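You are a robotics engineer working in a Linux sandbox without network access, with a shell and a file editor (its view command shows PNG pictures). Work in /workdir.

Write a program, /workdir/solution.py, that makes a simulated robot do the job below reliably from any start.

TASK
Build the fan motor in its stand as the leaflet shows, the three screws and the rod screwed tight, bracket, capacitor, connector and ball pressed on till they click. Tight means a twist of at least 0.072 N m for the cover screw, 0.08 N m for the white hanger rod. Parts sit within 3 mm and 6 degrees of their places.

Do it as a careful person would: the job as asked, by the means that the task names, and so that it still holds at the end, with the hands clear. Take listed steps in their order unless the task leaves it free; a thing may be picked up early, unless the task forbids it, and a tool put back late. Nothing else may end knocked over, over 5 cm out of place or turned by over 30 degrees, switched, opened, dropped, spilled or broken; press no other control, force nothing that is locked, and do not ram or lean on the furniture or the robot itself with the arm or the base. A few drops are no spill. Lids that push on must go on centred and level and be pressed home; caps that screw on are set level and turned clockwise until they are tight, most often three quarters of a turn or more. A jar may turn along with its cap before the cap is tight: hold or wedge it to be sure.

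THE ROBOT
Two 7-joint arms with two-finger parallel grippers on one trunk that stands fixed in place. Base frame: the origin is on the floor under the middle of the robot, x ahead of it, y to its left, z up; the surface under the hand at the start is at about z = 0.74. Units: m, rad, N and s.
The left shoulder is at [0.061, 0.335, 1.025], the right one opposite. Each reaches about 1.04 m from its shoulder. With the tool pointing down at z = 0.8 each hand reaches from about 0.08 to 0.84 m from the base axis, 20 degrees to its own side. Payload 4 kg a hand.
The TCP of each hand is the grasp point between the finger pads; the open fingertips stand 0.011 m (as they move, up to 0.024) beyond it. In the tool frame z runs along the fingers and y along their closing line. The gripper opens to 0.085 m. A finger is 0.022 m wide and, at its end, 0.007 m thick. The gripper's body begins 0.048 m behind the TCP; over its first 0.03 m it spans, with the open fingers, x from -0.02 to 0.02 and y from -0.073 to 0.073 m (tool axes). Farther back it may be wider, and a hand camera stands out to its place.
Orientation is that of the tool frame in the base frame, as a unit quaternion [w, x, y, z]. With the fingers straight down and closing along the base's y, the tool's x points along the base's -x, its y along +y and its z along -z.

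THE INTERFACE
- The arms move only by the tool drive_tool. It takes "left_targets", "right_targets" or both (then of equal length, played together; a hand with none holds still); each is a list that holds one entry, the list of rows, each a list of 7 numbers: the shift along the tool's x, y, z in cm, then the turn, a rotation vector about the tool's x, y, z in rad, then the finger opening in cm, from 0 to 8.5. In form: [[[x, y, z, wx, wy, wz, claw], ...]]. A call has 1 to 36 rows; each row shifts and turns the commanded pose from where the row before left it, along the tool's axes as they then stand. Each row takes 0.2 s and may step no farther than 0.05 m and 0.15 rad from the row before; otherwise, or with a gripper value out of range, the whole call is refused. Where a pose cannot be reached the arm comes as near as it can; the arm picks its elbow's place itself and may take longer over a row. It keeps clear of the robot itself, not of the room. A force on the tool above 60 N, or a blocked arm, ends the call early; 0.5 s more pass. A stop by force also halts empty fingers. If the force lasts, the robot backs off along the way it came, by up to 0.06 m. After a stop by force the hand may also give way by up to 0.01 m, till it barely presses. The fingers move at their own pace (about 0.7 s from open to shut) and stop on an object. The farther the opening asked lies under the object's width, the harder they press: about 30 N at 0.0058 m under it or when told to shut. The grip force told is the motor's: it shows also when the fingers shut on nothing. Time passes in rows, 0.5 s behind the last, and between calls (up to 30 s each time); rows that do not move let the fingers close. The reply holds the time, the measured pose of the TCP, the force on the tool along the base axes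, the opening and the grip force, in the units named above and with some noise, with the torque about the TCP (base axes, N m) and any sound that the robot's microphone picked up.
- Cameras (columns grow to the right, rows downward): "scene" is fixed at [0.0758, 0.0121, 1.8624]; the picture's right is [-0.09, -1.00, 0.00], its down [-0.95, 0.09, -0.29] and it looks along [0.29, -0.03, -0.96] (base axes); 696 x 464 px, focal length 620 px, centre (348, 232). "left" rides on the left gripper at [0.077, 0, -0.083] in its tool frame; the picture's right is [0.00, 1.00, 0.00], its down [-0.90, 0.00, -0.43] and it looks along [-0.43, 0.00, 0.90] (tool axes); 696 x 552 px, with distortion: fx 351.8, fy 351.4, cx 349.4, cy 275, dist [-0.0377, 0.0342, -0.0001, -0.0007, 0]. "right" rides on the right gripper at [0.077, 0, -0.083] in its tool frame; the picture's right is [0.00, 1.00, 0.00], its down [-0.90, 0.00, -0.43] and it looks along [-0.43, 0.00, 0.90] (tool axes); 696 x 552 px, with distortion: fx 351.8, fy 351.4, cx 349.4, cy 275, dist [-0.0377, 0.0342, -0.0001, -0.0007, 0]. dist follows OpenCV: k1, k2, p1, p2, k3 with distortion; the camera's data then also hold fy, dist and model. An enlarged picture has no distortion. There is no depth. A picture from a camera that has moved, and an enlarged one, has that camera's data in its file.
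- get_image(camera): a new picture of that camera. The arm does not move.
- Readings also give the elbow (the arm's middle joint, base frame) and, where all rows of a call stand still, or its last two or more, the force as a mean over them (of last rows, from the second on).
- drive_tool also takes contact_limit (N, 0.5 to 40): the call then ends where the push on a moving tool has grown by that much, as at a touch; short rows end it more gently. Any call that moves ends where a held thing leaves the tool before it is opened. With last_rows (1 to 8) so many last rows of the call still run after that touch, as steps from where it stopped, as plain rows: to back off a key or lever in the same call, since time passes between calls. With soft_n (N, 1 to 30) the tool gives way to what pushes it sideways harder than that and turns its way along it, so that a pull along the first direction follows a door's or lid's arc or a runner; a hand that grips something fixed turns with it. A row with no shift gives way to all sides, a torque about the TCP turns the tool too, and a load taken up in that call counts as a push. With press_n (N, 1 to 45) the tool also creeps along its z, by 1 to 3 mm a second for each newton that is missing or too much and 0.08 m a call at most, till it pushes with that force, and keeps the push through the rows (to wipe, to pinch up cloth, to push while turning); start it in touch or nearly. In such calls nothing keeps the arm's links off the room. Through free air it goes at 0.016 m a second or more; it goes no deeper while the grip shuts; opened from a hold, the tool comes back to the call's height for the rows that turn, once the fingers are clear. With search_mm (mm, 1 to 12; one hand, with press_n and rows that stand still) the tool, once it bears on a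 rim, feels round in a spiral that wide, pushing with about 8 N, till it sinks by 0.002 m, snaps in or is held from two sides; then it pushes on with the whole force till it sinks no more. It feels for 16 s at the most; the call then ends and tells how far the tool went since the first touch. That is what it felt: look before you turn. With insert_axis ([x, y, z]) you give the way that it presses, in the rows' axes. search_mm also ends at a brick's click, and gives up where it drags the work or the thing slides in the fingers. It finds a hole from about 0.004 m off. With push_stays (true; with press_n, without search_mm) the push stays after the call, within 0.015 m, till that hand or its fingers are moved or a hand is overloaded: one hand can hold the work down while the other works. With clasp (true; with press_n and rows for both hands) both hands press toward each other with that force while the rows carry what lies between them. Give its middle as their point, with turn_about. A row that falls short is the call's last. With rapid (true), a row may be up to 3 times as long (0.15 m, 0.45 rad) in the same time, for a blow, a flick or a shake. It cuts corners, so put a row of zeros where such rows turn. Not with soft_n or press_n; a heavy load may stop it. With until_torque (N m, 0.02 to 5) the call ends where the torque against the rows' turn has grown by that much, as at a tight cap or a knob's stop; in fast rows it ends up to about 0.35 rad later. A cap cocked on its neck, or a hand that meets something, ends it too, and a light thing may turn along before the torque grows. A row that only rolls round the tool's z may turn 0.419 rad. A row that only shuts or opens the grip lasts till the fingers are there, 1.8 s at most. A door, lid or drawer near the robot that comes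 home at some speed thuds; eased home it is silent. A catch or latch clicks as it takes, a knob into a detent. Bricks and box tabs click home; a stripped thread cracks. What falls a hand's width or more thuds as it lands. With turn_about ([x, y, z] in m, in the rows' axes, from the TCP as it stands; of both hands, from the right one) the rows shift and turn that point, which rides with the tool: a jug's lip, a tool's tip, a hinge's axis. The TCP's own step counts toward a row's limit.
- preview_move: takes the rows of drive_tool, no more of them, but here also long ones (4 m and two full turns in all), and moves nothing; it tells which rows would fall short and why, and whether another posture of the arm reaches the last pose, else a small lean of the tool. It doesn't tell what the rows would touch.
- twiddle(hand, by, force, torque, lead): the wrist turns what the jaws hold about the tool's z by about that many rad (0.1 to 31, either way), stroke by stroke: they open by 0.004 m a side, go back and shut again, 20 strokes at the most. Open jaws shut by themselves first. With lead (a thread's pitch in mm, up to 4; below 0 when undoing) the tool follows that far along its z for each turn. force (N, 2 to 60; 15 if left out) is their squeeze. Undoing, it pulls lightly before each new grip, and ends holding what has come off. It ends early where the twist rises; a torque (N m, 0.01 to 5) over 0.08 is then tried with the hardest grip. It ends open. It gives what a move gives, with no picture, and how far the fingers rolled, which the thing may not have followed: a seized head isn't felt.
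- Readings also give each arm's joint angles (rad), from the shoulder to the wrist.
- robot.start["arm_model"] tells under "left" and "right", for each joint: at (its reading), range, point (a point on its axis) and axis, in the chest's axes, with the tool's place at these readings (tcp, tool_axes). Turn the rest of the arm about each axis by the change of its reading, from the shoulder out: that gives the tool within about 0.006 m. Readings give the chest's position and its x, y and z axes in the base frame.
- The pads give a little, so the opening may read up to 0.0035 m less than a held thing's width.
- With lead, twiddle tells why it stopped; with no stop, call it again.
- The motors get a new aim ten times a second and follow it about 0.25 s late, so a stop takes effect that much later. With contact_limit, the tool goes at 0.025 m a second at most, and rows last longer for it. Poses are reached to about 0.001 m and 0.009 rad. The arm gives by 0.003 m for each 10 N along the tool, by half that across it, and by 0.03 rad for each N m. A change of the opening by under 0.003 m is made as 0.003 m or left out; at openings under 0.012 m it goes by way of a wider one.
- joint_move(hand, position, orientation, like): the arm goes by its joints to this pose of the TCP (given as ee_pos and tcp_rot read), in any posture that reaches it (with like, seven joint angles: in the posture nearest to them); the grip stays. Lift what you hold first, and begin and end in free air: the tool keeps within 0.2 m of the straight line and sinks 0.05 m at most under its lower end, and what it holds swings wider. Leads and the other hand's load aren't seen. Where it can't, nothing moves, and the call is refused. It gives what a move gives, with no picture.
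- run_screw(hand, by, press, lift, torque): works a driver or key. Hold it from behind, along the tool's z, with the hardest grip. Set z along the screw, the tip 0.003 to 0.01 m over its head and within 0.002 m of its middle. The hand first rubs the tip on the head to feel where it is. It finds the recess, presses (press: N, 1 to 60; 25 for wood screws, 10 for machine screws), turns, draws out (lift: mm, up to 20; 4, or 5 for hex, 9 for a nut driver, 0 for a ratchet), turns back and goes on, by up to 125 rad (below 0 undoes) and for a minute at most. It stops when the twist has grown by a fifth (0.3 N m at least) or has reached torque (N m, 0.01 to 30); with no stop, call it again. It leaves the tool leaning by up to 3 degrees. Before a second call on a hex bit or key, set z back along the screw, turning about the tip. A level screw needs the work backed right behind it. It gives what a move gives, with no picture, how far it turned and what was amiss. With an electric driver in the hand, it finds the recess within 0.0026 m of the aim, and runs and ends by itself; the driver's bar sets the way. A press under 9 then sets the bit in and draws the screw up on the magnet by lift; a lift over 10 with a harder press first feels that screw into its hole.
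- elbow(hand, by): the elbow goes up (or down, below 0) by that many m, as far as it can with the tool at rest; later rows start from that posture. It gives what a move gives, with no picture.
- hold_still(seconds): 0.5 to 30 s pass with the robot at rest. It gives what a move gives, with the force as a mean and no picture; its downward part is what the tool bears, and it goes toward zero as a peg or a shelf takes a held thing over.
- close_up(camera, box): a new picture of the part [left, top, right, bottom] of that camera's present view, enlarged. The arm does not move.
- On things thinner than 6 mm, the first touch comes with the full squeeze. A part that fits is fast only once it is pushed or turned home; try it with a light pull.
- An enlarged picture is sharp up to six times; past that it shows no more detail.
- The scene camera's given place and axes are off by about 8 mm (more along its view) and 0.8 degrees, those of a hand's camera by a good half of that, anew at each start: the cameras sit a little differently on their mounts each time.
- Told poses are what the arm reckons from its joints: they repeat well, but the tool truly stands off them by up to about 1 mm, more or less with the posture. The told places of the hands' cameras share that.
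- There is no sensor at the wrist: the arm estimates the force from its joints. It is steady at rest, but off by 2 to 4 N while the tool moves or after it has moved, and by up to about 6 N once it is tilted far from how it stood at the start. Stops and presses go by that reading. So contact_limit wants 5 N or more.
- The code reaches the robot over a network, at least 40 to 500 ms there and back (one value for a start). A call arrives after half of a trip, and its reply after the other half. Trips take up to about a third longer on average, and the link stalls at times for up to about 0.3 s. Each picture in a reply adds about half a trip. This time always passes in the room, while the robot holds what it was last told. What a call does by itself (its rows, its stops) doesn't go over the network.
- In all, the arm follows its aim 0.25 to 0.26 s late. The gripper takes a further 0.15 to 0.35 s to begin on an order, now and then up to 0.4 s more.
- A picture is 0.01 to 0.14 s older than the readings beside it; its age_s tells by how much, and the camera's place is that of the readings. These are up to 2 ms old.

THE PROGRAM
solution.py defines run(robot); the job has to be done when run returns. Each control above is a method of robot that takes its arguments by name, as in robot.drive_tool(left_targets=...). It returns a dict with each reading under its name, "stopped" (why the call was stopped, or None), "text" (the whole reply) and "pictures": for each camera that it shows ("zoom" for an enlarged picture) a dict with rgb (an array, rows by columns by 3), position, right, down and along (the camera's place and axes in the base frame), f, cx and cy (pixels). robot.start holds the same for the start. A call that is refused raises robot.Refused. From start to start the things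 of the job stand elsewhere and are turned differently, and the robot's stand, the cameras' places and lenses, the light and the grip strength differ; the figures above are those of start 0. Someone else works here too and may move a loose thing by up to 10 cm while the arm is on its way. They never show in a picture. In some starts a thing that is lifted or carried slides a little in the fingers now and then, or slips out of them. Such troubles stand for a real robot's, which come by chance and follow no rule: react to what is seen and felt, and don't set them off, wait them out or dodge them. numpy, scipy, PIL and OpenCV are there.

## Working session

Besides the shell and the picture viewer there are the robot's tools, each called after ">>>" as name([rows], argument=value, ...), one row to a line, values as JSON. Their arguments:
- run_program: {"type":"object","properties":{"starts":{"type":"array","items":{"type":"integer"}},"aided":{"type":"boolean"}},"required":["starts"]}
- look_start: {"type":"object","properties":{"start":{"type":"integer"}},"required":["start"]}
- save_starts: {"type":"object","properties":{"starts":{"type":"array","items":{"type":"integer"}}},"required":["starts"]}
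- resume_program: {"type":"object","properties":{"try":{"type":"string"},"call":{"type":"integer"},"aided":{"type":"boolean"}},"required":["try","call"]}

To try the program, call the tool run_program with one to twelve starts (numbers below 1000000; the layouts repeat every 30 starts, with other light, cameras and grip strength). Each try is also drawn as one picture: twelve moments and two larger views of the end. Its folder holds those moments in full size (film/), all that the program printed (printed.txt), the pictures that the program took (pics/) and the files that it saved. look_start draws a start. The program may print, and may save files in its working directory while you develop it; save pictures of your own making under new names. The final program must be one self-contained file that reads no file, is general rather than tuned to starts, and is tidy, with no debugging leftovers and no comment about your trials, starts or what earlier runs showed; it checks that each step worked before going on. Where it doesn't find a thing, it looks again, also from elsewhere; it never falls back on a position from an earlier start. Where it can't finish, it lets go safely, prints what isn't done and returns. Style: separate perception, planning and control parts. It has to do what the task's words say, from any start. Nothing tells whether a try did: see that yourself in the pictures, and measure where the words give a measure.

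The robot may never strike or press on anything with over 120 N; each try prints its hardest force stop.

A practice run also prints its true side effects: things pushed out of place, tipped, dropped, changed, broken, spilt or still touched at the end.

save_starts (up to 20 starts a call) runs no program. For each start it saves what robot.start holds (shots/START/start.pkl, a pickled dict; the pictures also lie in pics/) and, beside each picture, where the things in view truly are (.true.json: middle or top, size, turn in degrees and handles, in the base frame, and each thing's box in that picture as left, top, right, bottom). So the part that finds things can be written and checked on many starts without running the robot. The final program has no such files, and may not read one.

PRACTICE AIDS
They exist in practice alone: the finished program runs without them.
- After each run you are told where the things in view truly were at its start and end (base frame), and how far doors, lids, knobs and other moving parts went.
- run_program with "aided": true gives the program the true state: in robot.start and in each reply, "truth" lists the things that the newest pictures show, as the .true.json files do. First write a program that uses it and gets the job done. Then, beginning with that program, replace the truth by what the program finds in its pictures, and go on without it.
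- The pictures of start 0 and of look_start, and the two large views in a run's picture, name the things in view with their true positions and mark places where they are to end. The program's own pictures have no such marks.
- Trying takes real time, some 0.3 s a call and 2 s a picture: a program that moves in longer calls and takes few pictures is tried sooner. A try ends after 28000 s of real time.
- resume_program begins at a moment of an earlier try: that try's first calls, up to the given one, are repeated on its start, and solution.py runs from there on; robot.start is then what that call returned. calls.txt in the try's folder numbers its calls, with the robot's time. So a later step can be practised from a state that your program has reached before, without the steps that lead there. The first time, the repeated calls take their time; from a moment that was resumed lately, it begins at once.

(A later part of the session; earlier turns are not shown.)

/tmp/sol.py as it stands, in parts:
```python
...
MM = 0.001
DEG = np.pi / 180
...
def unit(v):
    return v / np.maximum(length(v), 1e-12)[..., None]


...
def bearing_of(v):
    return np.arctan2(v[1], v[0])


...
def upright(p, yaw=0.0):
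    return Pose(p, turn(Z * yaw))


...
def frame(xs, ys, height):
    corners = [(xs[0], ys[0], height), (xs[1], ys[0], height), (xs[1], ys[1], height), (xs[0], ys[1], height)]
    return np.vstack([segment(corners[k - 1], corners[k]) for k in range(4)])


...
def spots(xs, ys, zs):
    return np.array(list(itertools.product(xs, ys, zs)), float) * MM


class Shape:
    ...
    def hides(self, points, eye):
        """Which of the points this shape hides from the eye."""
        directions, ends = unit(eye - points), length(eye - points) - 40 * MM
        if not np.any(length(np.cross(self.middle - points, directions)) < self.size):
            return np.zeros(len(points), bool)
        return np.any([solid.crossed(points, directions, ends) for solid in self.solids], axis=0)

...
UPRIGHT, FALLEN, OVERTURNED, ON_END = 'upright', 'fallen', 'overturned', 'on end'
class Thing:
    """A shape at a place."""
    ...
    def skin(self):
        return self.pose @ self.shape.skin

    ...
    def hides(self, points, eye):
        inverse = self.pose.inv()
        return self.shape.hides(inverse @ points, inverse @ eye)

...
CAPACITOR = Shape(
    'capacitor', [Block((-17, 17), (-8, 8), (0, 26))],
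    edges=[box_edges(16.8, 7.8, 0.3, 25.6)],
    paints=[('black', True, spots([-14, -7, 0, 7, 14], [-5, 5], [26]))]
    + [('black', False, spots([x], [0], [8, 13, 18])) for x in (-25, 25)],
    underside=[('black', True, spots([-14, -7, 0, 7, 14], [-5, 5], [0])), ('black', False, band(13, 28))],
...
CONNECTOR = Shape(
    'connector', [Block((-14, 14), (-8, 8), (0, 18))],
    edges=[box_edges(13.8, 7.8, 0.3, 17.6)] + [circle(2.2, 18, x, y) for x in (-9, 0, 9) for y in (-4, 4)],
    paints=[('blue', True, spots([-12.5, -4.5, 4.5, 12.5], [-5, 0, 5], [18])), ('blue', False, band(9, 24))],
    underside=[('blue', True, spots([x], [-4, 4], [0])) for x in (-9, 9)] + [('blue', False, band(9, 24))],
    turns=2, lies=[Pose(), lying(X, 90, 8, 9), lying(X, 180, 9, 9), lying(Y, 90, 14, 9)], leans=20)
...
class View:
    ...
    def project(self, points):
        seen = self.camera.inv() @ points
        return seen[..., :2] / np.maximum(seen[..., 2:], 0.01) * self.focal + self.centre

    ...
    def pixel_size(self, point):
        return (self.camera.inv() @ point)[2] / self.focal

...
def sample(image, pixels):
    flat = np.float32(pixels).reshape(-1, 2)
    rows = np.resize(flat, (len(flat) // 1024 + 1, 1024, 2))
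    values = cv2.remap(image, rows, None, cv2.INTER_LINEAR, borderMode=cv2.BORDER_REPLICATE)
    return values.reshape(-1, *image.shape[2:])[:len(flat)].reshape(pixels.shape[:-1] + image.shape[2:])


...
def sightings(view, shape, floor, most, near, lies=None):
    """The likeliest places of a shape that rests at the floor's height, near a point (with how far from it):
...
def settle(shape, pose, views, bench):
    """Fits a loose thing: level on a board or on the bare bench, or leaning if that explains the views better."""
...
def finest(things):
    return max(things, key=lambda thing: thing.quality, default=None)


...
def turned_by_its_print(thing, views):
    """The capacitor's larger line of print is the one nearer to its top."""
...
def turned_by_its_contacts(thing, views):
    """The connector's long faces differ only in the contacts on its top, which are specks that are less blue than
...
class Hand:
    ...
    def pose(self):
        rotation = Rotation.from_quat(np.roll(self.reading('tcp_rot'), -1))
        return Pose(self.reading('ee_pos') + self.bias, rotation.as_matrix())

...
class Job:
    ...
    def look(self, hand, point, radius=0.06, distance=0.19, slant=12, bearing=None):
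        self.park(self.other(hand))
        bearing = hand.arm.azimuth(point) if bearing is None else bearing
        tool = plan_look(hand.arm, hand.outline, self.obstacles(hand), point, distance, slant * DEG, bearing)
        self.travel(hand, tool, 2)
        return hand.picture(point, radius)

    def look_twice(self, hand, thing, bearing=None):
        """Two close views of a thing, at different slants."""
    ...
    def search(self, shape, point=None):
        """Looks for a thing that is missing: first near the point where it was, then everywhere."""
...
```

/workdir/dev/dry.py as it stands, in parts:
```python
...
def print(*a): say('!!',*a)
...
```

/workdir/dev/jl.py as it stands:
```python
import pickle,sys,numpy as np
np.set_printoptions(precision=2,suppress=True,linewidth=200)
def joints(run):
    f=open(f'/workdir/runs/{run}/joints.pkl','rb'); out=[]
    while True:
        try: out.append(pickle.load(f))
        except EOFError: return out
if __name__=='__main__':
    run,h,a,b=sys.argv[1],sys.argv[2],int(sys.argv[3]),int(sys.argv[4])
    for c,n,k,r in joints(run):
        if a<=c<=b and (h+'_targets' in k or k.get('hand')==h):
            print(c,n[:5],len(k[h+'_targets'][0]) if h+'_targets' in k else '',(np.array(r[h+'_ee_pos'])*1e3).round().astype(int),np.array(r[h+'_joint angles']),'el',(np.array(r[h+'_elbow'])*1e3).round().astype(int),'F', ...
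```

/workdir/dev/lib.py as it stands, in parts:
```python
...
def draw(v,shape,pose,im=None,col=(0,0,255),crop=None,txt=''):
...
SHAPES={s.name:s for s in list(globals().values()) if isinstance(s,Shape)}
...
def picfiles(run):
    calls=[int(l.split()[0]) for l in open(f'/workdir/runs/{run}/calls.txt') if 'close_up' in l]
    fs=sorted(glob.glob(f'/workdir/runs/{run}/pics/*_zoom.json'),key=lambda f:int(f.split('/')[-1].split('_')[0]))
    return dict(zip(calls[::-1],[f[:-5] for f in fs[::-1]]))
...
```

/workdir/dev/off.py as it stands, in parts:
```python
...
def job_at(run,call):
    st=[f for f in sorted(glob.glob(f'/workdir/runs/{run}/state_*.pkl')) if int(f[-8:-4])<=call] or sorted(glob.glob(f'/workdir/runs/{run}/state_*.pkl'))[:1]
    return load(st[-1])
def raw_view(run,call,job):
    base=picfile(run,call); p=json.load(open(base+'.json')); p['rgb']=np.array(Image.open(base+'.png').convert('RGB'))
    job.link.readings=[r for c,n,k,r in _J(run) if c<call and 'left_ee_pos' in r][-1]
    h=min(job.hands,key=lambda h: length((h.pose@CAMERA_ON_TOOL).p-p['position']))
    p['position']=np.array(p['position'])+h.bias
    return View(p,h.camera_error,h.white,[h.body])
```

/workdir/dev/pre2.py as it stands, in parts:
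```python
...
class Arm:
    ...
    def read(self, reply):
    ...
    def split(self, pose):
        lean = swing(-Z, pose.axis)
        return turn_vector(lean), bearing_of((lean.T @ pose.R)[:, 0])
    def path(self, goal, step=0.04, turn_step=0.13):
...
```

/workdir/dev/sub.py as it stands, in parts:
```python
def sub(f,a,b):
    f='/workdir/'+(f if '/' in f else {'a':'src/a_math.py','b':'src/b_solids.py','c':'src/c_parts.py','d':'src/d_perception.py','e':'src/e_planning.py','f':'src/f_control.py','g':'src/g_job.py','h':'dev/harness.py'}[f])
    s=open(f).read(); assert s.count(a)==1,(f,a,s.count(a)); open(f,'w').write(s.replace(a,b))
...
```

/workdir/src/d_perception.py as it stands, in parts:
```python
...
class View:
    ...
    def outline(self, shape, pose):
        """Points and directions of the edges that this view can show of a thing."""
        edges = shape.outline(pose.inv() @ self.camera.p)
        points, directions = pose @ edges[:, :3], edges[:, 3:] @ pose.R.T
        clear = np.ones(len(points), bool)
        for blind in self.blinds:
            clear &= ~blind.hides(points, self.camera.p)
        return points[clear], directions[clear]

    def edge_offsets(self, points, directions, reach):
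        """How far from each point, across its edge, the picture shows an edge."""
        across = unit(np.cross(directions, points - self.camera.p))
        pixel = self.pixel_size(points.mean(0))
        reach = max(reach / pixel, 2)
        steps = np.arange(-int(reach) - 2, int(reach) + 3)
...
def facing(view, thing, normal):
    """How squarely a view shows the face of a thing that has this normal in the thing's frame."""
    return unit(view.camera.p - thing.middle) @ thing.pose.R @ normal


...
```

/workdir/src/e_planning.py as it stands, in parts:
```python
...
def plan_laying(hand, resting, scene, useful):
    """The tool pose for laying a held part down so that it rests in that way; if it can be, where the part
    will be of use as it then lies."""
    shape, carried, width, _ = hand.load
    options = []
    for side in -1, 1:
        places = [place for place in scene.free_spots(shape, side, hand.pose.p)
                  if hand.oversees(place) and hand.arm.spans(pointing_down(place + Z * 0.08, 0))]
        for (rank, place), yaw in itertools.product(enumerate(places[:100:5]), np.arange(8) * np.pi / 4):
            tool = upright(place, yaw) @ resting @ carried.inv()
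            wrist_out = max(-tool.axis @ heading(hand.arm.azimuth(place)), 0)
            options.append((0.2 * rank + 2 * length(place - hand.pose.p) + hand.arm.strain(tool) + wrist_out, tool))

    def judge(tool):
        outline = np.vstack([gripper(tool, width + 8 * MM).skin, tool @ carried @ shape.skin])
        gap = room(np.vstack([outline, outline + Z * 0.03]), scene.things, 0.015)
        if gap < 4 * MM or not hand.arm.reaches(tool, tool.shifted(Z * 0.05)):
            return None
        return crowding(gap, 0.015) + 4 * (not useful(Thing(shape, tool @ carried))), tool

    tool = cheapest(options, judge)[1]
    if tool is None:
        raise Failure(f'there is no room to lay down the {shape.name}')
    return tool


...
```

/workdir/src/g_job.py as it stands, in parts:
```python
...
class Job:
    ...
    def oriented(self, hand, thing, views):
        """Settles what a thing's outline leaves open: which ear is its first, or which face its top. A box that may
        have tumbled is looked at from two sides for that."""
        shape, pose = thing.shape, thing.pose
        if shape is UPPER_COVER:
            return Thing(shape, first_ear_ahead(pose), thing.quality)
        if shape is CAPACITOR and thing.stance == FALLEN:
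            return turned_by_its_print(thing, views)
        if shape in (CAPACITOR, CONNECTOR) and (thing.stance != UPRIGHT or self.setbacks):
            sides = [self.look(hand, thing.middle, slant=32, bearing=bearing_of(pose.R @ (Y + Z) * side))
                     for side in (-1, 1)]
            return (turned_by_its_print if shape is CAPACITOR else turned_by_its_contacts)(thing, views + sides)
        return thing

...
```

```bash
cd /workdir; cat > /tmp/t13.py <<'E'
exec(open('/workdir/dev/off.py').read())
import re
ims=[]
for f in sorted(glob.glob('/workdir/runs/03[1-8]_*/log.txt')):
    run=f.split('/')[-2]
    for l in open(f):
        m=re.search(r'^ *(\d+) .*examined (\w+) (connector|capacitor) q ([\d.]+) \((.*?)\) tilt ([\d.]+) yaw ([\d.-]+)',l)
        if not m: continue
        c=int(m.group(1)); sh=SHAPES[m.group(3)]; tilt=float(m.group(6))
        if sh is CAPACITOR and tilt<1: continue
        try:
            job=job_at(run,c); cs=[k for k in sorted(picfiles(run)) if k<=c][-2:]; V=[raw_view(run,k,job) for k in cs]
        except Exception as e: print(run,e); continue
        mid=np.array([float(x) for x in m.group(5).split()])*MM
        if tilt<1:
            t=Thing(sh,upright(mid-sh.middle,float(m.group(7))*DEG))
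        else:
            S=[settle(sh,q,V,job.scene.bench) for lie in sh.lies for q in sightings(V[0],sh,job.scene.bench+.008,1,(mid,.03),[lie])]
            t=finest(S); print('\n',run,c,sh.name,tilt,[(s.stance,round(float(s.quality),2)) for s in S],l[-40:].strip())
        if sh is CONNECTOR:
            face = spots(np.arange(-11, 12), np.arange(-6, 7), [18]); sc=[]
            for view in V:
                blueness = cv2.GaussianBlur(np.log((view.rgb[..., 2] + 8) / (view.rgb[..., 0] + 8)), (0, 0), 1)
                patch = np.ones((int(5.5 * MM / view.pixel_size(t.middle)),) * 2, np.uint8)
                specks = np.float32(cv2.morphologyEx(blueness, cv2.MORPH_BLACKHAT, patch) > 0.35)
                sc.append(sample(specks, view.project(t.pose @ face)).mean())
            r=turned_by_its_contacts(t,V); print(run[2:],'%.2f %.2f'%tuple(sc),r.stance,end=' | ')
        else: r=turned_by_its_print(t,V)
        if tilt>1 or r.stance!=UPRIGHT or min(sc)<.2:
            for v in V: ims.append(draw(v,sh,r.pose,crop=1.5,txt=f'{run} {c} {r.stance}')); u=v.project(r.pose@(Z*2*sh.middle[2]))
while len(ims)%6: ims.append(ims[0]*0)
if ims: cv2.imwrite('/tmp/m.png',cv2.resize(np.vstack([np.hstack(ims[i:i+6]) for i in range(0,len(ims),6)]),None,fx=.6,fy=.6))
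print(len(ims))
E
python3 /tmp/t13.py
```

```text
1_start1 0.41 0.40 upright | 
 031_start14 878 capacitor 20.8 [('upright', 0.49), ('fallen', 0.76), ('overturned', 0.47), ('on end', 0.24)] .0 -3.5) truth d(0.4 0.7 -0.1) t90 y0.0

 031_start14 1003 capacitor 114.9 [('upright', 0.34), ('fallen', 0.15), ('overturned', 0.3), ('on end', 0.26)] 1.6) truth d(-0.2 -0.2 0.2) t113 y-94.0

 031_start14 1023 capacitor 90.0 [('upright', 0.5), ('fallen', 0.74), ('overturned', 0.49), ('on end', 0.37)] -0.7) truth d(-1.3 0.4 0.2) t90 y-178.0

 031_start2 884 capacitor 90.0 [('upright', 0.48), ('fallen', 0.63), ('overturned', 0.43), ('on end', 0.36)] .1 0.0) truth d(0.4 -0.8 0.1) t90 y80.0

 031_start2 904 capacitor 90.0 [('upright', 0.51), ('fallen', 0.56), ('overturned', 0.25), ('on end', 0.16)] 3 0.2) truth d(-0.1 -1.2 0.1) t90 y37.0
1_start2 0.36 0.42 upright | 
 031_start7 723 capacitor 90.0 [('upright', 0.47), ('fallen', 0.57), ('overturned', 0.44), ('on end', 0.28)] 4 0.0) truth d(0.4 -0.7 0.7) t90 y-16.0

 031_start7 731 capacitor 90.0 [('upright', 0.4), ('fallen', 0.67), ('overturned', 0.37), ('on end', 0.25)] -0.0) truth d(0.2 -1.4 0.7) t90 y-16.0
1_start7 0.36 0.42 upright | 
 031_start8 654 capacitor 17.4 [('upright', 0.63), ('fallen', 0.39), ('overturned', 0.73), ('on end', 0.39)] -3.1) truth d(-3.7 -1.9 -2.8) t0 y-90.0
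1_start8 0.39 0.42 upright | 
 032_start33 675 capacitor 28.5 [('upright', 0.36), ('fallen', 0.69), ('overturned', 0.49), ('on end', 0.35)] 6.9 4.5) truth d(2.5 5.4 1.9) t90 y88.0

 032_start33 688 capacitor 90.0 [('upright', 0.46), ('fallen', 0.63), ('overturned', 0.39), ('on end', 0.28)] .9 -1.5) truth d(1.3 0.5 0.4) t90 y88.0
2_start33 0.42 0.41 upright | 
 032_start34 699 capacitor 90.0 [('upright', 0.34), ('fallen', 0.61), ('overturned', 0.33), ('on end', 0.28)] 1 7.4) truth d(0.2 1.0 0.4) t90 y-107.0

 032_start34 715 capacitor 90.0 [('upright', 0.34), ('fallen', 0.63), ('overturned', 0.34), ('on end', 0.3)] 0 0.0) truth d(0.1 1.1 0.4) t90 y-107.0

 032_start34 730 capacitor 90.0 [('upright', 0.36), ('fallen', 0.61), ('overturned', 0.35), ('on end', 0.29)] -0.0) truth d(0.1 1.0 0.4) t90 y-107.0

 032_start34 750 capacitor 90.0 [('upright', 0.51), ('fallen', 0.66), ('overturned', 0.5), ('on end', 0.25)] -0.1) truth d(-0.4 1.0 0.4) t90 y-30.0
2_start34 0.42 0.42 upright | 
 032_start36 805 capacitor 90.0 [('upright', 0.44), ('fallen', 0.77), ('overturned', 0.42), ('on end', 0.14)] .5 -0.0) truth d(0.0 0.2 0.4) t90 y-5.0

 032_start36 826 capacitor 90.0 [('upright', 0.49), ('fallen', 0.64), ('overturned', 0.22), ('on end', 0.22)] -0.1) truth d(-0.7 -0.1 0.4) t90 y-29.0

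 032_start36 909 capacitor 29.7 [('upright', 0.48), ('fallen', 0.81), ('overturned', 0.45), ('on end', 0.32)] 0.1) truth d(-0.7 -0.0 0.2) t90 y-45.0
2_start36 0.40 0.41 upright | 2_start36 0.40 0.42 upright | 2_start36 0.42 0.42 upright | 2_start36 0.41 0.42 upright | 2_start36 0.41 0.41 upright | 2_start36 0.40 0.42 upright | 2_start36 0.41 0.40 upright | 2_start36 0.42 0.41 upright | 2_start36 0.42 0.42 upright | 2_start36 0.42 0.42 upright | 
 032_start37 673 capacitor 90.0 [('upright', 0.48), ('fallen', 0.62), ('overturned', 0.45), ('on end', 0.24)] 7 0.0) truth d(0.7 -0.2 0.1) t90 y-16.0

 032_start37 681 capacitor 90.0 [('upright', 0.45), ('fallen', 0.72), ('overturned', 0.42), ('on end', 0.26)] 3 -0.0) truth d(0.9 0.1 0.1) t90 y-16.0
2_start37 0.42 0.39 upright | 
 032_start39 799 capacitor 90.0 [('upright', 0.23), ('fallen', 0.72), ('overturned', 0.45), ('on end', 0.33)] .3 -0.0) truth d(0.9 0.1 0.3) t90 y57.0

 032_start39 819 capacitor 90.0 [('upright', 0.49), ('fallen', 0.71), ('overturned', 0.5), ('on end', 0.35)] -0.3) truth d(0.9 -0.3 0.3) t90 y-30.0
2_start39 0.42 0.42 upright | 
 032_start40 873 capacitor 90.0 [('upright', 0.45), ('fallen', 0.72), ('overturned', 0.43), ('on end', 0.34)] .1 0.0) truth d(0.5 -1.8 0.7) t90 y81.0
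2_start40 0.42 0.41 upright | 2_start47 0.42 0.40 upright | 2_start49 0.42 0.40 upright | 
 032_start52 710 capacitor 90.0 [('upright', 0.45), ('fallen', 0.65), ('overturned', 0.26), ('on end', 0.37)] 1 -0.0) truth d(0.2 -0.2 0.5) t90 y65.0

 032_start52 730 capacitor 90.0 [('upright', 0.55), ('fallen', 0.7), ('overturned', 0.52), ('on end', 0.27)] -0.4) truth d(-0.0 -0.2 0.5) t90 y37.0

 032_start52 755 capacitor 90.0 [('upright', 0.69), ('fallen', 0.77), ('overturned', 0.65), ('on end', 0.2)] -5.0) truth d(-0.5 -0.5 0.5) t90 y-1.0

 032_start52 780 capacitor 90.0 [('upright', 0.56), ('fallen', 0.65), ('overturned', 0.51), ('on end', 0.41)] -5.0) truth d(0.1 -0.8 0.5) t90 y-98.0

 032_start52 801 capacitor 90.0 [('upright', 0.49), ('fallen', 0.65), ('overturned', 0.48), ('on end', 0.24)] -0.1) truth d(-0.3 -0.2 0.5) t90 y-32.0
2_start52 0.42 0.41 upright | 
 036_start41 689 capacitor 66.3 [('upright', 0.27), ('fallen', 0.22), ('overturned', 0.25), ('on end', 0.16)] 9 -1.9) truth d(0.7 -0.6 1.9) t66 y91.0
6_start41 0.38 0.42 upright | 6_start41 0.42 0.42 upright | 6_start41 0.39 0.42 upright | 6_start41 0.42 0.41 upright | 6_start41 0.42 0.42 upright | 6_start41 0.42 0.42 upright | 6_start41 0.42 0.40 upright | 6_start41 0.41 0.42 upright | 6_start41 0.41 0.40 upright | 6_start41 0.42 0.42 upright | 6_start41 0.41 0.42 upright | 
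 036_start42 668 capacitor 90.0 [('upright', 0.52), ('fallen', 0.82), ('overturned', 0.52), ('on end', 0.24)] 3 -0.0) truth d(0.9 -1.8 0.6) t90 y22.0
6_start42 0.41 0.41 upright | 6_start43 0.42 0.42 upright | 
 036_start45 736 capacitor 90.0 [('upright', 0.51), ('fallen', 0.76), ('overturned', 0.5), ('on end', 0.23)] 0.0) truth d(0.2 -1.1 -0.3) t90 y-125.0

 036_start45 755 capacitor 90.0 [('upright', 0.48), ('fallen', 0.7), ('overturned', 0.43), ('on end', 0.39)] 0.2) truth d(1.4 -0.9 -0.3) t90 y-33.0
6_start45 0.42 0.40 upright | 
 036_start46 697 capacitor 90.0 [('upright', 0.45), ('fallen', 0.8), ('overturned', 0.44), ('on end', 0.35)] .1 0.0) truth d(0.5 2.2 0.5) t90 y-96.0
6_start46 0.42 0.40 upright | 6_start48 0.42 0.41 upright | 
 036_start50 667 capacitor 90.0 [('upright', 0.27), ('fallen', 0.44), ('overturned', 0.28), ('on end', 0.1)] 0 4.8) truth d(16.9 33.9 0.2) t90 y75.0

 036_start50 677 capacitor 18.2 [('upright', 0.44), ('fallen', 0.71), ('overturned', 0.41), ('on end', 0.31)] 7.3 4.3) truth d(0.3 6.6 4.5) t90 y75.0

 036_start50 690 capacitor 90.0 [('upright', 0.52), ('fallen', 0.7), ('overturned', 0.56), ('on end', 0.39)] 5 -4.3) truth d(-1.2 0.0 0.2) t90 y75.0

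 036_start50 710 capacitor 90.0 [('upright', 0.56), ('fallen', 0.74), ('overturned', 0.54), ('on end', 0.25)] 1 -0.1) truth d(-0.8 0.1 0.2) t90 y38.0
6_start50 0.42 0.41 upright | 6_start51 0.42 0.41 upright | 6_start53 0.41 0.37 upright | 6_start54 0.42 0.40 upright | 6_start55 0.42 0.42 upright | 6_start55 0.42 0.40 upright | 7_start57 0.42 0.42 upright | 7_start58 0.42 0.42 upright | 7_start58 0.42 0.42 upright | 7_start58 0.42 0.40 upright | 7_start59 0.41 0.40 upright | 7_start60 0.42 0.40 upright | 7_start61 0.42 0.39 upright | 
 037_start62 781 capacitor 90.0 [('upright', 0.3), ('fallen', 0.68), ('overturned', 0.29), ('on end', 0.23)] .2 0.0) truth d(0.2 -0.3 0.1) t90 y80.0

 037_start62 801 capacitor 90.0 [('upright', 0.33), ('fallen', 0.63), ('overturned', 0.39), ('on end', 0.29)] -0.0) truth d(-0.2 -0.2 0.1) t90 y37.0

 037_start62 813 capacitor 90.0 [('upright', 0.43), ('fallen', 0.75), ('overturned', 0.46), ('on end', 0.39)] .3 0.0) truth d(-0.3 0.1 0.1) t90 y37.0

 037_start62 854 capacitor 90.0 [('upright', 0.48), ('fallen', 0.61), ('overturned', 0.45), ('on end', 0.34)] .2 0.1) truth d(0.6 -0.8 0.1) t90 y37.0

 037_start62 876 capacitor 90.0 [('upright', 0.6), ('fallen', 0.73), ('overturned', 0.58), ('on end', 0.36)] -0.0) truth d(0.5 -1.2 0.1) t90 y-31.0
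7_start62 0.42 0.42 upright | 7_start65 0.42 0.42 upright | 
 037_start66 647 capacitor 90.0 [('upright', 0.45), ('fallen', 0.77), ('overturned', 0.43), ('on end', 0.2)] 1 -0.0) truth d(-0.9 0.5 0.3) t90 y-4.0

 037_start66 667 capacitor 90.0 [('upright', 0.44), ('fallen', 0.69), ('overturned', 0.45), ('on end', 0.27)] -2.0) truth d(-1.1 0.1 0.3) t90 y-29.0
7_start66 0.42 0.42 upright | 7_start68 0.35 0.42 upright | 
 037_start71 704 capacitor 65.0 [('upright', 0.33), ('fallen', 0.59), ('overturned', 0.24), ('on end', 0.15)] 1.4 0.4) truth d(0.2 1.5 1.3) t66 y93.0
7_start71 0.39 0.42 upright | 7_start84 0.42 0.42 upright | 
 038_start100 715 capacitor 90.0 [('upright', 0.42), ('fallen', 0.69), ('overturned', 0.41), ('on end', 0.32)] 0.1 0.0) truth d(0.4 1.6 0.5) t90 y82.0
8_start100 0.42 0.42 upright | 
 038_start104 712 capacitor 90.0 [('upright', 0.39), ('fallen', 0.7), ('overturned', 0.37), ('on end', 0.36)] 0.0) truth d(-0.0 -1.1 0.1) t90 y125.0
8_start104 0.39 0.41 upright | 8_start107 0.41 0.42 upright | 8_start109 0.40 0.41 upright | 
 038_start112 743 capacitor 90.0 [('upright', 0.52), ('fallen', 0.69), ('overturned', 0.51), ('on end', 0.38)] .1 -4.3) truth d(2.1 1.7 0.8) t90 y66.0

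 038_start112 763 capacitor 90.0 [('upright', 0.51), ('fallen', 0.75), ('overturned', 0.51), ('on end', 0.28)] .4 -0.1) truth d(1.9 1.6 0.8) t90 y38.0
8_start112 0.42 0.42 upright | 
 038_start116 728 capacitor 90.0 [('upright', 0.46), ('fallen', 0.68), ('overturned', 0.47), ('on end', 0.39)] 8 0.0) truth d(0.1 -1.7 0.5) t90 y110.0

 038_start116 749 capacitor 90.0 [('upright', 0.69), ('fallen', 0.81), ('overturned', 0.64), ('on end', 0.31)] -0.1) truth d(0.7 -0.6 0.5) t90 y175.0
8_start116 0.42 0.42 upright | 8_start91 0.42 0.40 upright | 
 038_start92 757 capacitor 90.0 [('upright', 0.4), ('fallen', 0.71), ('overturned', 0.37), ('on end', 0.41)] 3 0.0) truth d(-0.4 -1.2 1.0) t90 y80.0

 038_start92 777 capacitor 90.0 [('upright', 0.5), ('fallen', 0.7), ('overturned', 0.51), ('on end', 0.29)] -0.0) truth d(-0.4 -1.4 1.0) t90 y37.0
8_start92 0.42 0.42 upright | 
 038_start94 677 capacitor 90.0 [('upright', 0.39), ('fallen', 0.67), ('overturned', 0.38), ('on end', 0.34)] 4 4.2) truth d(1.9 0.7 0.8) t90 y-107.0

 038_start94 685 capacitor 90.0 [('upright', 0.46), ('fallen', 0.65), ('overturned', 0.47), ('on end', 0.36)] -0.0) truth d(2.1 0.3 0.8) t90 y-107.0

 038_start94 703 capacitor 90.0 [('upright', 0.52), ('fallen', 0.76), ('overturned', 0.52), ('on end', 0.27)] -0.0) truth d(2.3 0.9 0.8) t90 y-106.0

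 038_start94 723 capacitor 90.0 [('upright', 0.37), ('fallen', 0.68), ('overturned', 0.35), ('on end', 0.26)] .0 0.1) truth d(2.1 0.7 0.8) t90 y114.0
8_start94 0.42 0.42 upright | 
 038_start96 667 capacitor 90.0 [('upright', 0.49), ('fallen', 0.78), ('overturned', 0.6), ('on end', 0.29)] 1.2 0.0) truth d(1.9 0.0 1.0) t90 y-4.0

 038_start96 687 capacitor 90.0 [('upright', 0.42), ('fallen', 0.7), ('overturned', 0.4), ('on end', 0.28)] .1 0.1) truth d(2.1 0.1 1.0) t90 y-29.0
8_start96 0.41 0.42 upright | 
 038_start97 714 capacitor 90.0 [('upright', 0.44), ('fallen', 0.61), ('overturned', 0.42), ('on end', 0.14)] 9 -0.0) truth d(1.2 0.7 0.3) t90 y-16.0

 038_start97 723 capacitor 90.0 [('upright', 0.46), ('fallen', 0.74), ('overturned', 0.43), ('on end', 0.23)] 1 -0.0) truth d(1.1 0.8 0.3) t90 y-16.0
8_start97 0.42 0.41 upright | 8_start98 0.42 0.42 upright | 120
```

```bash
cd /workdir; python3 - <<'E'
import sys; sys.path.insert(0,'dev')
from sub import *
sub('d','''        points, directions = pose @ edges[:, :3], edges[:, 3:] @ pose.R.T
        clear = np.ones(len(points), bool)
        for blind in self.blinds:
            clear &= ~blind.hides(points, self.camera.p)
        return points[clear], directions[clear]
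''','''        points, directions = pose @ edges[:, :3], edges[:, 3:] @ pose.R.T
        clear = self.shows(points)
        return points[clear], directions[clear]

    def shows(self, points):
        """Which of the points no known thing hides."""
        clear = np.ones(len(points), bool)
        for blind in self.blinds:
            clear &= ~blind.hides(points, self.camera.p)
        return clear
''')
sub('d','''    """How squarely a view shows the face of a thing that has this normal in the thing's frame."""
    return unit(view.camera.p - thing.middle) @ thing.pose.R @ normal
''','''    """How squarely and how fully a view shows the face of a box that has this normal in the box's frame."""
    heights = thing.shape.skin @ normal
    shown = view.shows(thing.skin[heights > heights.max() - MM]).mean()
    return shown * unit(view.camera.p - thing.middle) @ thing.pose.R @ normal
''')
sub('g','''            sides = [self.look(hand, thing.middle, slant=32, bearing=bearing_of(pose.R @ (Y + Z) * side))
                     for side in (-1, 1)]
            return (turned_by_its_print if shape is CAPACITOR else turned_by_its_contacts)(thing, views + sides)
''','''            for side in -1, 1:
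                views = views + self.look_twice(hand, thing, bearing_of(pose.R @ (Y + Z) * side))
            return (turned_by_its_print if shape is CAPACITOR else turned_by_its_contacts)(thing, views)
''')
E
sed -n '/^def plan_look/,/^def /p' src/e_planning.py; sed -n '/^class Hold/,/^def plan_grasp/p' src/e_planning.py | head -170
```

```text
def plan_look(arm, outline, things, point, distance, slant, bearing):
    """A viewpoint from which nothing hides the point."""
    others = [thing for thing in things if thing.distance(point[None])[0] > 12 * MM]
    return viewpoint(arm, bearing, outline, things, point, distance, slant,
                     lambda eye: 2 * any(thing.hides(point[None], eye)[0] for thing in others))


def open_side(thing, others, wish):
```

```bash
cd /workdir; (python3 dev/ev.py 0 2 > /tmp/e0.txt 2>&1 &) ; timeout 570 python3 dev/ev.py 1 2 > /tmp/e1.txt 2>&1; grep -v 's $' /tmp/e0.txt /tmp/e1.txt | cut -c1-400; wc -l /tmp/e?.txt
```

```text
/tmp/e0.txt:031_start7 25s FALSE screw [-114. -261.  751.] 0.77
/tmp/e0.txt:032_start36 26s FALSE spacer [-161.  428.  745.] 0.88
/tmp/e1.txt:026_start6 33s MISS screw [-113. -148.  758.] t0; FALSE spacer [-162.  427.  745.] 0.88; FALSE screw [-198. -242.  751.] 0.38; NO screw strip
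/tmp/e1.txt:029_start10 26s MISS screw [-125. -117.  751.] t81
/tmp/e1.txt:030_start7 26s FALSE screw [-112. -262.  751.] 0.77
/tmp/e1.txt:031_start8 22s FALSE screw [-113. -148.  758.] 0.81
/tmp/e1.txt:032_start37 25s FALSE screw [-113. -262.  751.] 0.68
  21 /tmp/e0.txt
  21 /tmp/e1.txt
  42 total
```

```bash
cd /workdir; sleep 100; pgrep -f ev.py; wc -l /tmp/e?.txt; tail -n 3 /tmp/e0.txt | cut -c1-300; sed -n '/^Hold\b/,/^def plan_grasp/p' src/e_planning.py | head -150; grep -n "^def \|^class " src/e_planning.py
```

```text
4202
  26 /tmp/e0.txt
  21 /tmp/e1.txt
  47 total
036_start35 23s MISS stator [238. 348. 792.] t0
036_start42 24s 
036_start45 26s 
Hold = namedtuple('Hold', 'width tips centre shifts bearings leans cost',
                  defaults=[(0, 0), (0,), range(0, 360, 15), 30, 0])
Grasp = namedtuple('Grasp', 'hand tool width opening')

ACROSS_X, ACROSS_Y = (90, 270), (0, 180)

# Holds with which an upright part can be put into the motor.
WORKING_HOLDS = {
    BEARING: [Hold(35, (2.5, 4.5, 7))],
    RING: [Hold(11, (1.5,), 56.5 * heading((k + 90) * DEG)[:2], bearings=(k, k + 180), leans=0)
           for k in range(0, 360, 20)],
    STATOR: [Hold(14.8, (62, 72), leans=50)],
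    SPACER: [Hold(21.5, (1.8, 3.5, 5.5), leans=40)],
    UPPER_COVER: [Hold(45, (25.5, 28))],
    SCREW: [Hold(8.8, (12.5,), leans=0)],
    COLLAR: [Hold(21.5, (5, 8, 11), shifts=(0, -6, 6))],
    BRACKET: [Hold(21.6, (4.5, 7), bearings=[k + j for k in ACROSS_X for j in (0, -15, 15, -30, 30)])],
    CAPACITOR: [Hold(34, (10, 14), bearings=ACROSS_X, shifts=(0, -5, 5))],
    CONNECTOR: [Hold(28, (8.5, 11), bearings=ACROSS_X, shifts=(0, -5, 5))],
    ROD: [Hold(21.8, (72,))],
    BELL: [Hold(32, (58, 61))],
    BALL: [Hold(46.8, (8, 12))],
}

# Holds for a part that has fallen over. A screw is taken by its foot, to be passed to the other hand. The other
# parts are taken near their tops with the fingers aslant, to be stood upright.
FALLEN_HOLDS = {
    SCREW: [Hold(5, (0.7,), (-13, 0), bearings=ACROSS_Y, leans=0)],
    SPACER: [Hold(21.5, (8, 9.5), (5.7, 0), bearings=ACROSS_Y, leans=55)],
    COLLAR: [Hold(21.5, (8, 9.5), (x, 0), bearings=ACROSS_Y, leans=55) for x in (4, 7)],
    CAPACITOR: [Hold(34, (8, 10), (0, -6), bearings=ACROSS_X, leans=55)],
    CONNECTOR: [Hold(28, (8, 10), (0, -4.5), bearings=ACROSS_X, leans=55)],
    ROD: [Hold(21.8, (8, 10), (10, 0), bearings=ACROSS_Y, leans=55)],
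}

ON_END_HOLDS = {
    CAPACITOR: [Hold(16, (16, 20), (6, 0), bearings=ACROSS_Y, leans=55)],
    CONNECTOR: [Hold(16, (12, 16), (4.5, 0), bearings=ACROSS_Y, leans=55)],
}

# Holds for a part that lies upside down, to be passed to the other hand.
OVERTURNED_HOLDS = {
    BRACKET: [Hold(39.4, (8,), (0, y), bearings=ACROSS_X, leans=40) for y in (-28, 28)],
    CAPACITOR: [Hold(16, (16,), bearings=ACROSS_Y)],
    CONNECTOR: [Hold(16, (10,), bearings=ACROSS_Y)],
    BALL: [Hold(46.8, (2, 4.5), leans=20)],
}

USEFUL_HOLDS = {UPRIGHT: WORKING_HOLDS, FALLEN: FALLEN_HOLDS, ON_END: ON_END_HOLDS, OVERTURNED: OVERTURNED_HOLDS}

# Holds that only serve to lay a part down where there is more room.
SHIFTING_HOLDS = {
    (RING, UPRIGHT): [hold._replace(tips=(8.5,)) for hold in WORKING_HOLDS[RING]],
    (SCREW, UPRIGHT): [Hold(8.8, (12.5,), leans=20)],
    (SCREW, FALLEN): [Hold(8.8, (0.7, 2.5, 4.5), (x, 0), bearings=ACROSS_Y, leans=20) for x in (0, 8, 15)]
    + [Hold(20 * np.sin(k * DEG) + 5.6 * abs(np.cos(k * DEG)), (0.7,), shifts=(0, -4, 4, -8, 8, -12, 12),
            bearings=(k, k + 180), leans=0, cost=1.5) for k in range(15, 180, 15)],
    (BRACKET, UPRIGHT): [Hold(39.4, (1.5,), (0, y), bearings=ACROSS_X) for y in (0, -25, 25)],
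    (BRACKET, OVERTURNED): [Hold(39.4, (8,), bearings=ACROSS_X, shifts=(0, -12, 12))],
    (CAPACITOR, UPRIGHT): [Hold(16, (12, 18), bearings=ACROSS_Y, shifts=(0, -10, 10))],
    (CAPACITOR, FALLEN): [Hold(34, (3, 8, 11), bearings=ACROSS_X, shifts=(0, -10, 10, -16, 16)),
                          Hold(26, (3, 8, 11), bearings=ACROSS_Y, shifts=(0, -10, 10, -18, 18))],
    (CONNECTOR, UPRIGHT): [Hold(16, (8, 12), bearings=ACROSS_Y, shifts=(0, -10, 10))],
    (CONNECTOR, FALLEN): [Hold(18, (3, 8, 11), bearings=ACROSS_Y, shifts=(0, -10, 10))],
    (CONNECTOR, OVERTURNED): [Hold(28, (8, 12), bearings=ACROSS_X, shifts=(0, -6, 6))],
}


def tool_poses(holds, footing):
    """All tool poses that the holds allow, with their costs and widths."""
    for hold in holds:
        width, leans = hold.width * MM, range(-hold.leans, hold.leans + 1, 10)
        variants = itertools.product(enumerate(hold.tips), hold.shifts, hold.bearings, leans)
        for (rank, tips), shift, bearing, lean in variants:
            contact = np.r_[hold.centre, tips + 4] * MM + heading(bearing * DEG) * shift * MM
            tool = pointing_down(contact + Z * (finger_length(width) - 4 * MM), bearing * DEG)
            tool = footing @ leaning(tool, bearing * DEG, lean * DEG, contact)
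            cost = hold.cost + 0.3 * rank + 0.08 * abs(shift) + 0.05 * abs(lean)
            yield cost + 1.2 * angle_between(tool.axis, -Z), tool, width


def plan_grasp(hands, thing, holds, scene, ground, sequel, whim):
7:class Failure(Exception):
19:class Linkage:
134:class Scene:
165:def room(points, things, enough=0.03):
175:def crowding(gap, wanted):
180:def cheapest(options, judge):
192:def route(arm, start, goal, outline, things, floor):
212:def viewpoint(arm, wish, outline, things, point, distance, slant, drawback, allowed=lambda tool: True):
241:def plan_look(arm, outline, things, point, distance, slant, bearing):
248:def open_side(thing, others, wish):
259:def plan_side_look(arm, outline, things, part, holder, holding_arm):
348:def tool_poses(holds, footing):
361:def plan_grasp(hands, thing, holds, scene, ground, sequel, whim):
391:def plan_drag(hand, thing, scene, ground, whim):
426:def overhangs(screw, ground):
431:def cost_of_shifting(grasp, thing):
437:def cost_of_righting(grasp, thing):
447:def above(tool, thing):
452:def plan_setting(arm, carried, opening, seat, things, rise, slack, turns, now=None):
473:def plan_laying(hand, resting, scene, useful):
499:def taking_grips(shape, giving, width):
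511:def plan_meeting(giver, taker, scene, fits, whim):
546:def backed_off(taking):
556:def stirring(radius, centre=0 * Z):
561:def plan_push(hands, step, scene):
573:def plan_squaring(hands, cover):
593:def plan_screw_strokes(hands, screw, motor):
613:def screw_tool(screw, offset, bearing, lift):
618:def plan_rod_turning(hands, rod, bracket, things):
645:def leaflet_steps():
667:def seat_of(step, scene):
675:def depth_of(step):
680:def rise_of(step):
```

```bash
cd /workdir; sed -n '361,390p;426,546p' src/e_planning.py
```

```text
def plan_grasp(hands, thing, holds, scene, ground, sequel, whim):
    """The best grasp of a thing. The sequel gives the cost of going on from a grasp, or None; the whim
    gives a cost by chance, so that a grasp that has failed is not tried over and over."""
    others = scene.near(thing.middle, 0.2, but=thing)
    hands = [hand for hand in hands if hand.oversees(thing.middle)]

    def judge(grasp):
        hand, tool, width, opening = grasp
        if not hand.arm.spans(tool):
            return None
        wide, shut = gripper(tool, opening).skin, gripper(tool, width + 2 * MM).skin
        sunk = wide + tool.axis * (finger_length(width) - finger_length(opening))
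        if ground.distance(sunk).min() < 0.4 * MM or room(shut, [thing], MM) < -0.4 * MM:
            return None
        gap = room(np.vstack([wide, shut]), others, 6 * MM)
        if gap > 0.8 * MM:
            gap = room(np.vstack([wide + Z * lift * MM for lift in (0, 5, 12, 24, 45)]), [thing, *others], gap)
        if gap < 0.8 * MM or not hand.arm.reaches(tool, above(tool, thing)):
            return None
        further = sequel(grasp)
        return None if further is None else (further + crowding(gap, 5 * MM), grasp)

    options = []
    for (cost, tool, width), hand in itertools.product(tool_poses(holds, thing.footing), hands):
        cost += hand.arm.strain(tool) + hand.reluctance(thing.middle) + whim(hand, tool)
        options += [(cost + 0.4 * narrow, Grasp(hand, tool, width, width + play * MM))
                    for narrow, play in enumerate((14, 8, 4.5))]
    return cheapest(options, judge)[1]


def overhangs(screw, ground):
    """Whether a fallen screw's foot may hang over an edge, where the pads would miss it."""
    return ground.distance(screw.footing @ [-X * 17 * MM])[0] > 5 * MM


def cost_of_shifting(grasp, thing):
    """None for a grasp whose pads would not reach past the middle of a screw's head."""
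    head = grasp.tool.inv() @ thing.pose @ (Z * 17 * MM)
    return None if thing.shape is SCREW and head[2] > finger_length(grasp.width) - 1.5 * MM else 0


def cost_of_righting(grasp, thing):
    """The cost of standing a fallen thing upright with a grasp; None if the gripper would meet the ground, or
    the wrist has to pass its straight position."""
    tool = thing.pose.inv() @ grasp.tool
    gap, lean = gripper(tool, grasp.width + 8 * MM).skin[:, 2].min(), angle_between(tool.axis, -Z)
    if gap < 1.5 * MM or lean > 58 * DEG or grasp.hand.arm.bend(grasp.tool) < 0.4:
        return None
    return crowding(gap, 4 * MM) + 3 * lean


def above(tool, thing):
    """The pose from which the fingers go down over a thing, and to which they lift it."""
    return tool.shifted(Z * max(thing.skin[:, 2].max() + 0.035 - tool.p[2], 0.03))


def plan_setting(arm, carried, opening, seat, things, rise, slack, turns, now=None):
    """The best tool pose for putting a part on its seat, given its pose in the tool. The part comes down from
    that rise, and the fingers may be stopped as far above as the slack. The hand's camera is best on the side
    away from the other hand."""
    def judge(tool):
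        if not arm.spans(tool):
            return None
        outline = gripper(tool, opening).skin
        gap = room(np.vstack([outline + Z * lift for lift in np.linspace(slack, rise, 4)]), things, 3 * MM)
        highest = tool.shifted(Z * max(rise, 0.045))
        if gap < -0.3 * MM or not arm.reaches(tool, highest):
            return None
        return crowding(gap + MM, 4 * MM) + 0.5 * crowding(ARM_REACH - length(arm.wrist(highest)), 0.03), tool

    yaws = np.arange(turns or 18) * 2 * np.pi / (turns or 18)
    tools = [seat @ upright((0, 0, 0), yaw) @ carried.inv() for yaw in yaws]
    if now:
        tools = sorted(tools, key=lambda tool: -np.trace(tool.R.T @ now.R))[:1]
    return cheapest([(arm.strain(tool) + 0.4 * (1 - arm.side * tool.R[1, 0]), tool) for tool in tools], judge)


def plan_laying(hand, resting, scene, useful):
    """The tool pose for laying a held part down so that it rests in that way; if it can be, where the part
    will be of use as it then lies."""
    shape, carried, width, _ = hand.load
    options = []
    for side in -1, 1:
        places = [place for place in scene.free_spots(shape, side, hand.pose.p)
                  if hand.oversees(place) and hand.arm.spans(pointing_down(place + Z * 0.08, 0))]
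        for (rank, place), yaw in itertools.product(enumerate(places[:100:5]), np.arange(8) * np.pi / 4):
            tool = upright(place, yaw) @ resting @ carried.inv()
            wrist_out = max(-tool.axis @ heading(hand.arm.azimuth(place)), 0)
            options.append((0.2 * rank + 2 * length(place - hand.pose.p) + hand.arm.strain(tool) + wrist_out, tool))

    def judge(tool):
        outline = np.vstack([gripper(tool, width + 8 * MM).skin, tool @ carried @ shape.skin])
        gap = room(np.vstack([outline, outline + Z * 0.03]), scene.things, 0.015)
        if gap < 4 * MM or not hand.arm.reaches(tool, tool.shifted(Z * 0.05)):
            return None
        return crowding(gap, 0.015) + 4 * (not useful(Thing(shape, tool @ carried))), tool

    tool = cheapest(options, judge)[1]
    if tool is None:
        raise Failure(f'there is no room to lay down the {shape.name}')
    return tool


def taking_grips(shape, giving, width):
    """The best grips with which a second hand can take a part from a hand that has that pose in the part's frame:
    cost, tool pose in that frame, and width. It had best close across the fingers of the first, and not face it."""
    fingers = gripper(giving, width + 8 * MM)
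    footing = upright((0, 0, 0), 0 if shape.turns else bearing_of(giving.R[:, 1]))
    grips = [(cost + 3 * abs(grip.R[:, 1] @ giving.R[:, 1]) + 3 * max(-grip.axis @ giving.axis, 0), grip, width)
             for cost, grip, width in tool_poses(WORKING_HOLDS[shape], footing)
             if angle_between(grip.axis, giving.axis) < 152 * DEG]
    return (grip for grip in sorted(grips, key=lambda grip: grip[0])
            if room(gripper(grip[1], grip[2] + 10 * MM).skin, [fingers], MM) >= 0)


def plan_meeting(giver, taker, scene, fits, whim):
    """The pose in which one hand shows the top of a part to the other, each leaning to its own side; the
    taker's pose in the part's frame, and the width that it takes."""
    shape, giving, things = giver.load.shape, giver.load.pose.inv(), scene.things
    grips = itertools.islice((grip for grip in taking_grips(shape, giving, giver.load.width) if fits(*grip[1:])), 4)

    def judge(option):
        spot, towards, tilt, grip, width = option
        across, down = unit(giving.axis - grip.axis), unit(giving.axis + grip.axis)
        R = leaning(pointing_down(spot, towards), towards, tilt, spot).R @ [across, np.cross(down, across), down]
        part = Pose(spot - R @ shape.middle, R)
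        showing, taking = part @ giving, part @ grip
        giver_way, taker_way = (showing, showing @ Pose(-Z * 0.05)), (taking, *backed_off(taking))
        giver_way, taker_way = ([*way, way[-1].shifted(Z * 0.04)] for way in (giver_way, taker_way))
        if not (all(map(giver.arm.spans, giver_way)) and all(map(taker.arm.spans, taker_way))):
            return None
        outline = np.vstack([gripper(showing, giver.load.width + 8 * MM).skin, gripper(taking, width + 10 * MM).skin])
        gap = room(outline, things, 0.04)
        if gap < 0.02 or outline[:, 2].min() < scene.bench + 0.04:
            return None
        if not (giver.arm.reaches(*giver_way) and taker.arm.reaches(*taker_way)):
            return None
        strain = giver.arm.strain(showing) + taker.arm.strain(taking)
        return crowding(gap, 0.04) + strain + whim(giver, showing), (showing, grip, width)

    places = [scene.motor.p + [x, y, z] for x in (-0.1, -0.03, 0.04) for y in (-0.3, -0.2, -0.13, 0.13, 0.2)
              for z in (0.04, 0.08, 0.13, 0.18)]
    options = [(cost + 12 * (spot[2] - scene.bench) + 3 * abs(spot[1]) + abs(swerve) + 2 * abs(tilt)
                + 2 * (abs(spot[1] - scene.motor.p[1]) < 0.15),
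                (spot, taker.side * np.pi / 2 + swerve, tilt, grip, width))
               for cost, grip, width in grips
               for spot in places for swerve in (0, -0.4, 0.4) for tilt in (0, -0.17, 0.17)]
    return cheapest(options, judge)[1]


def backed_off(taking):
```

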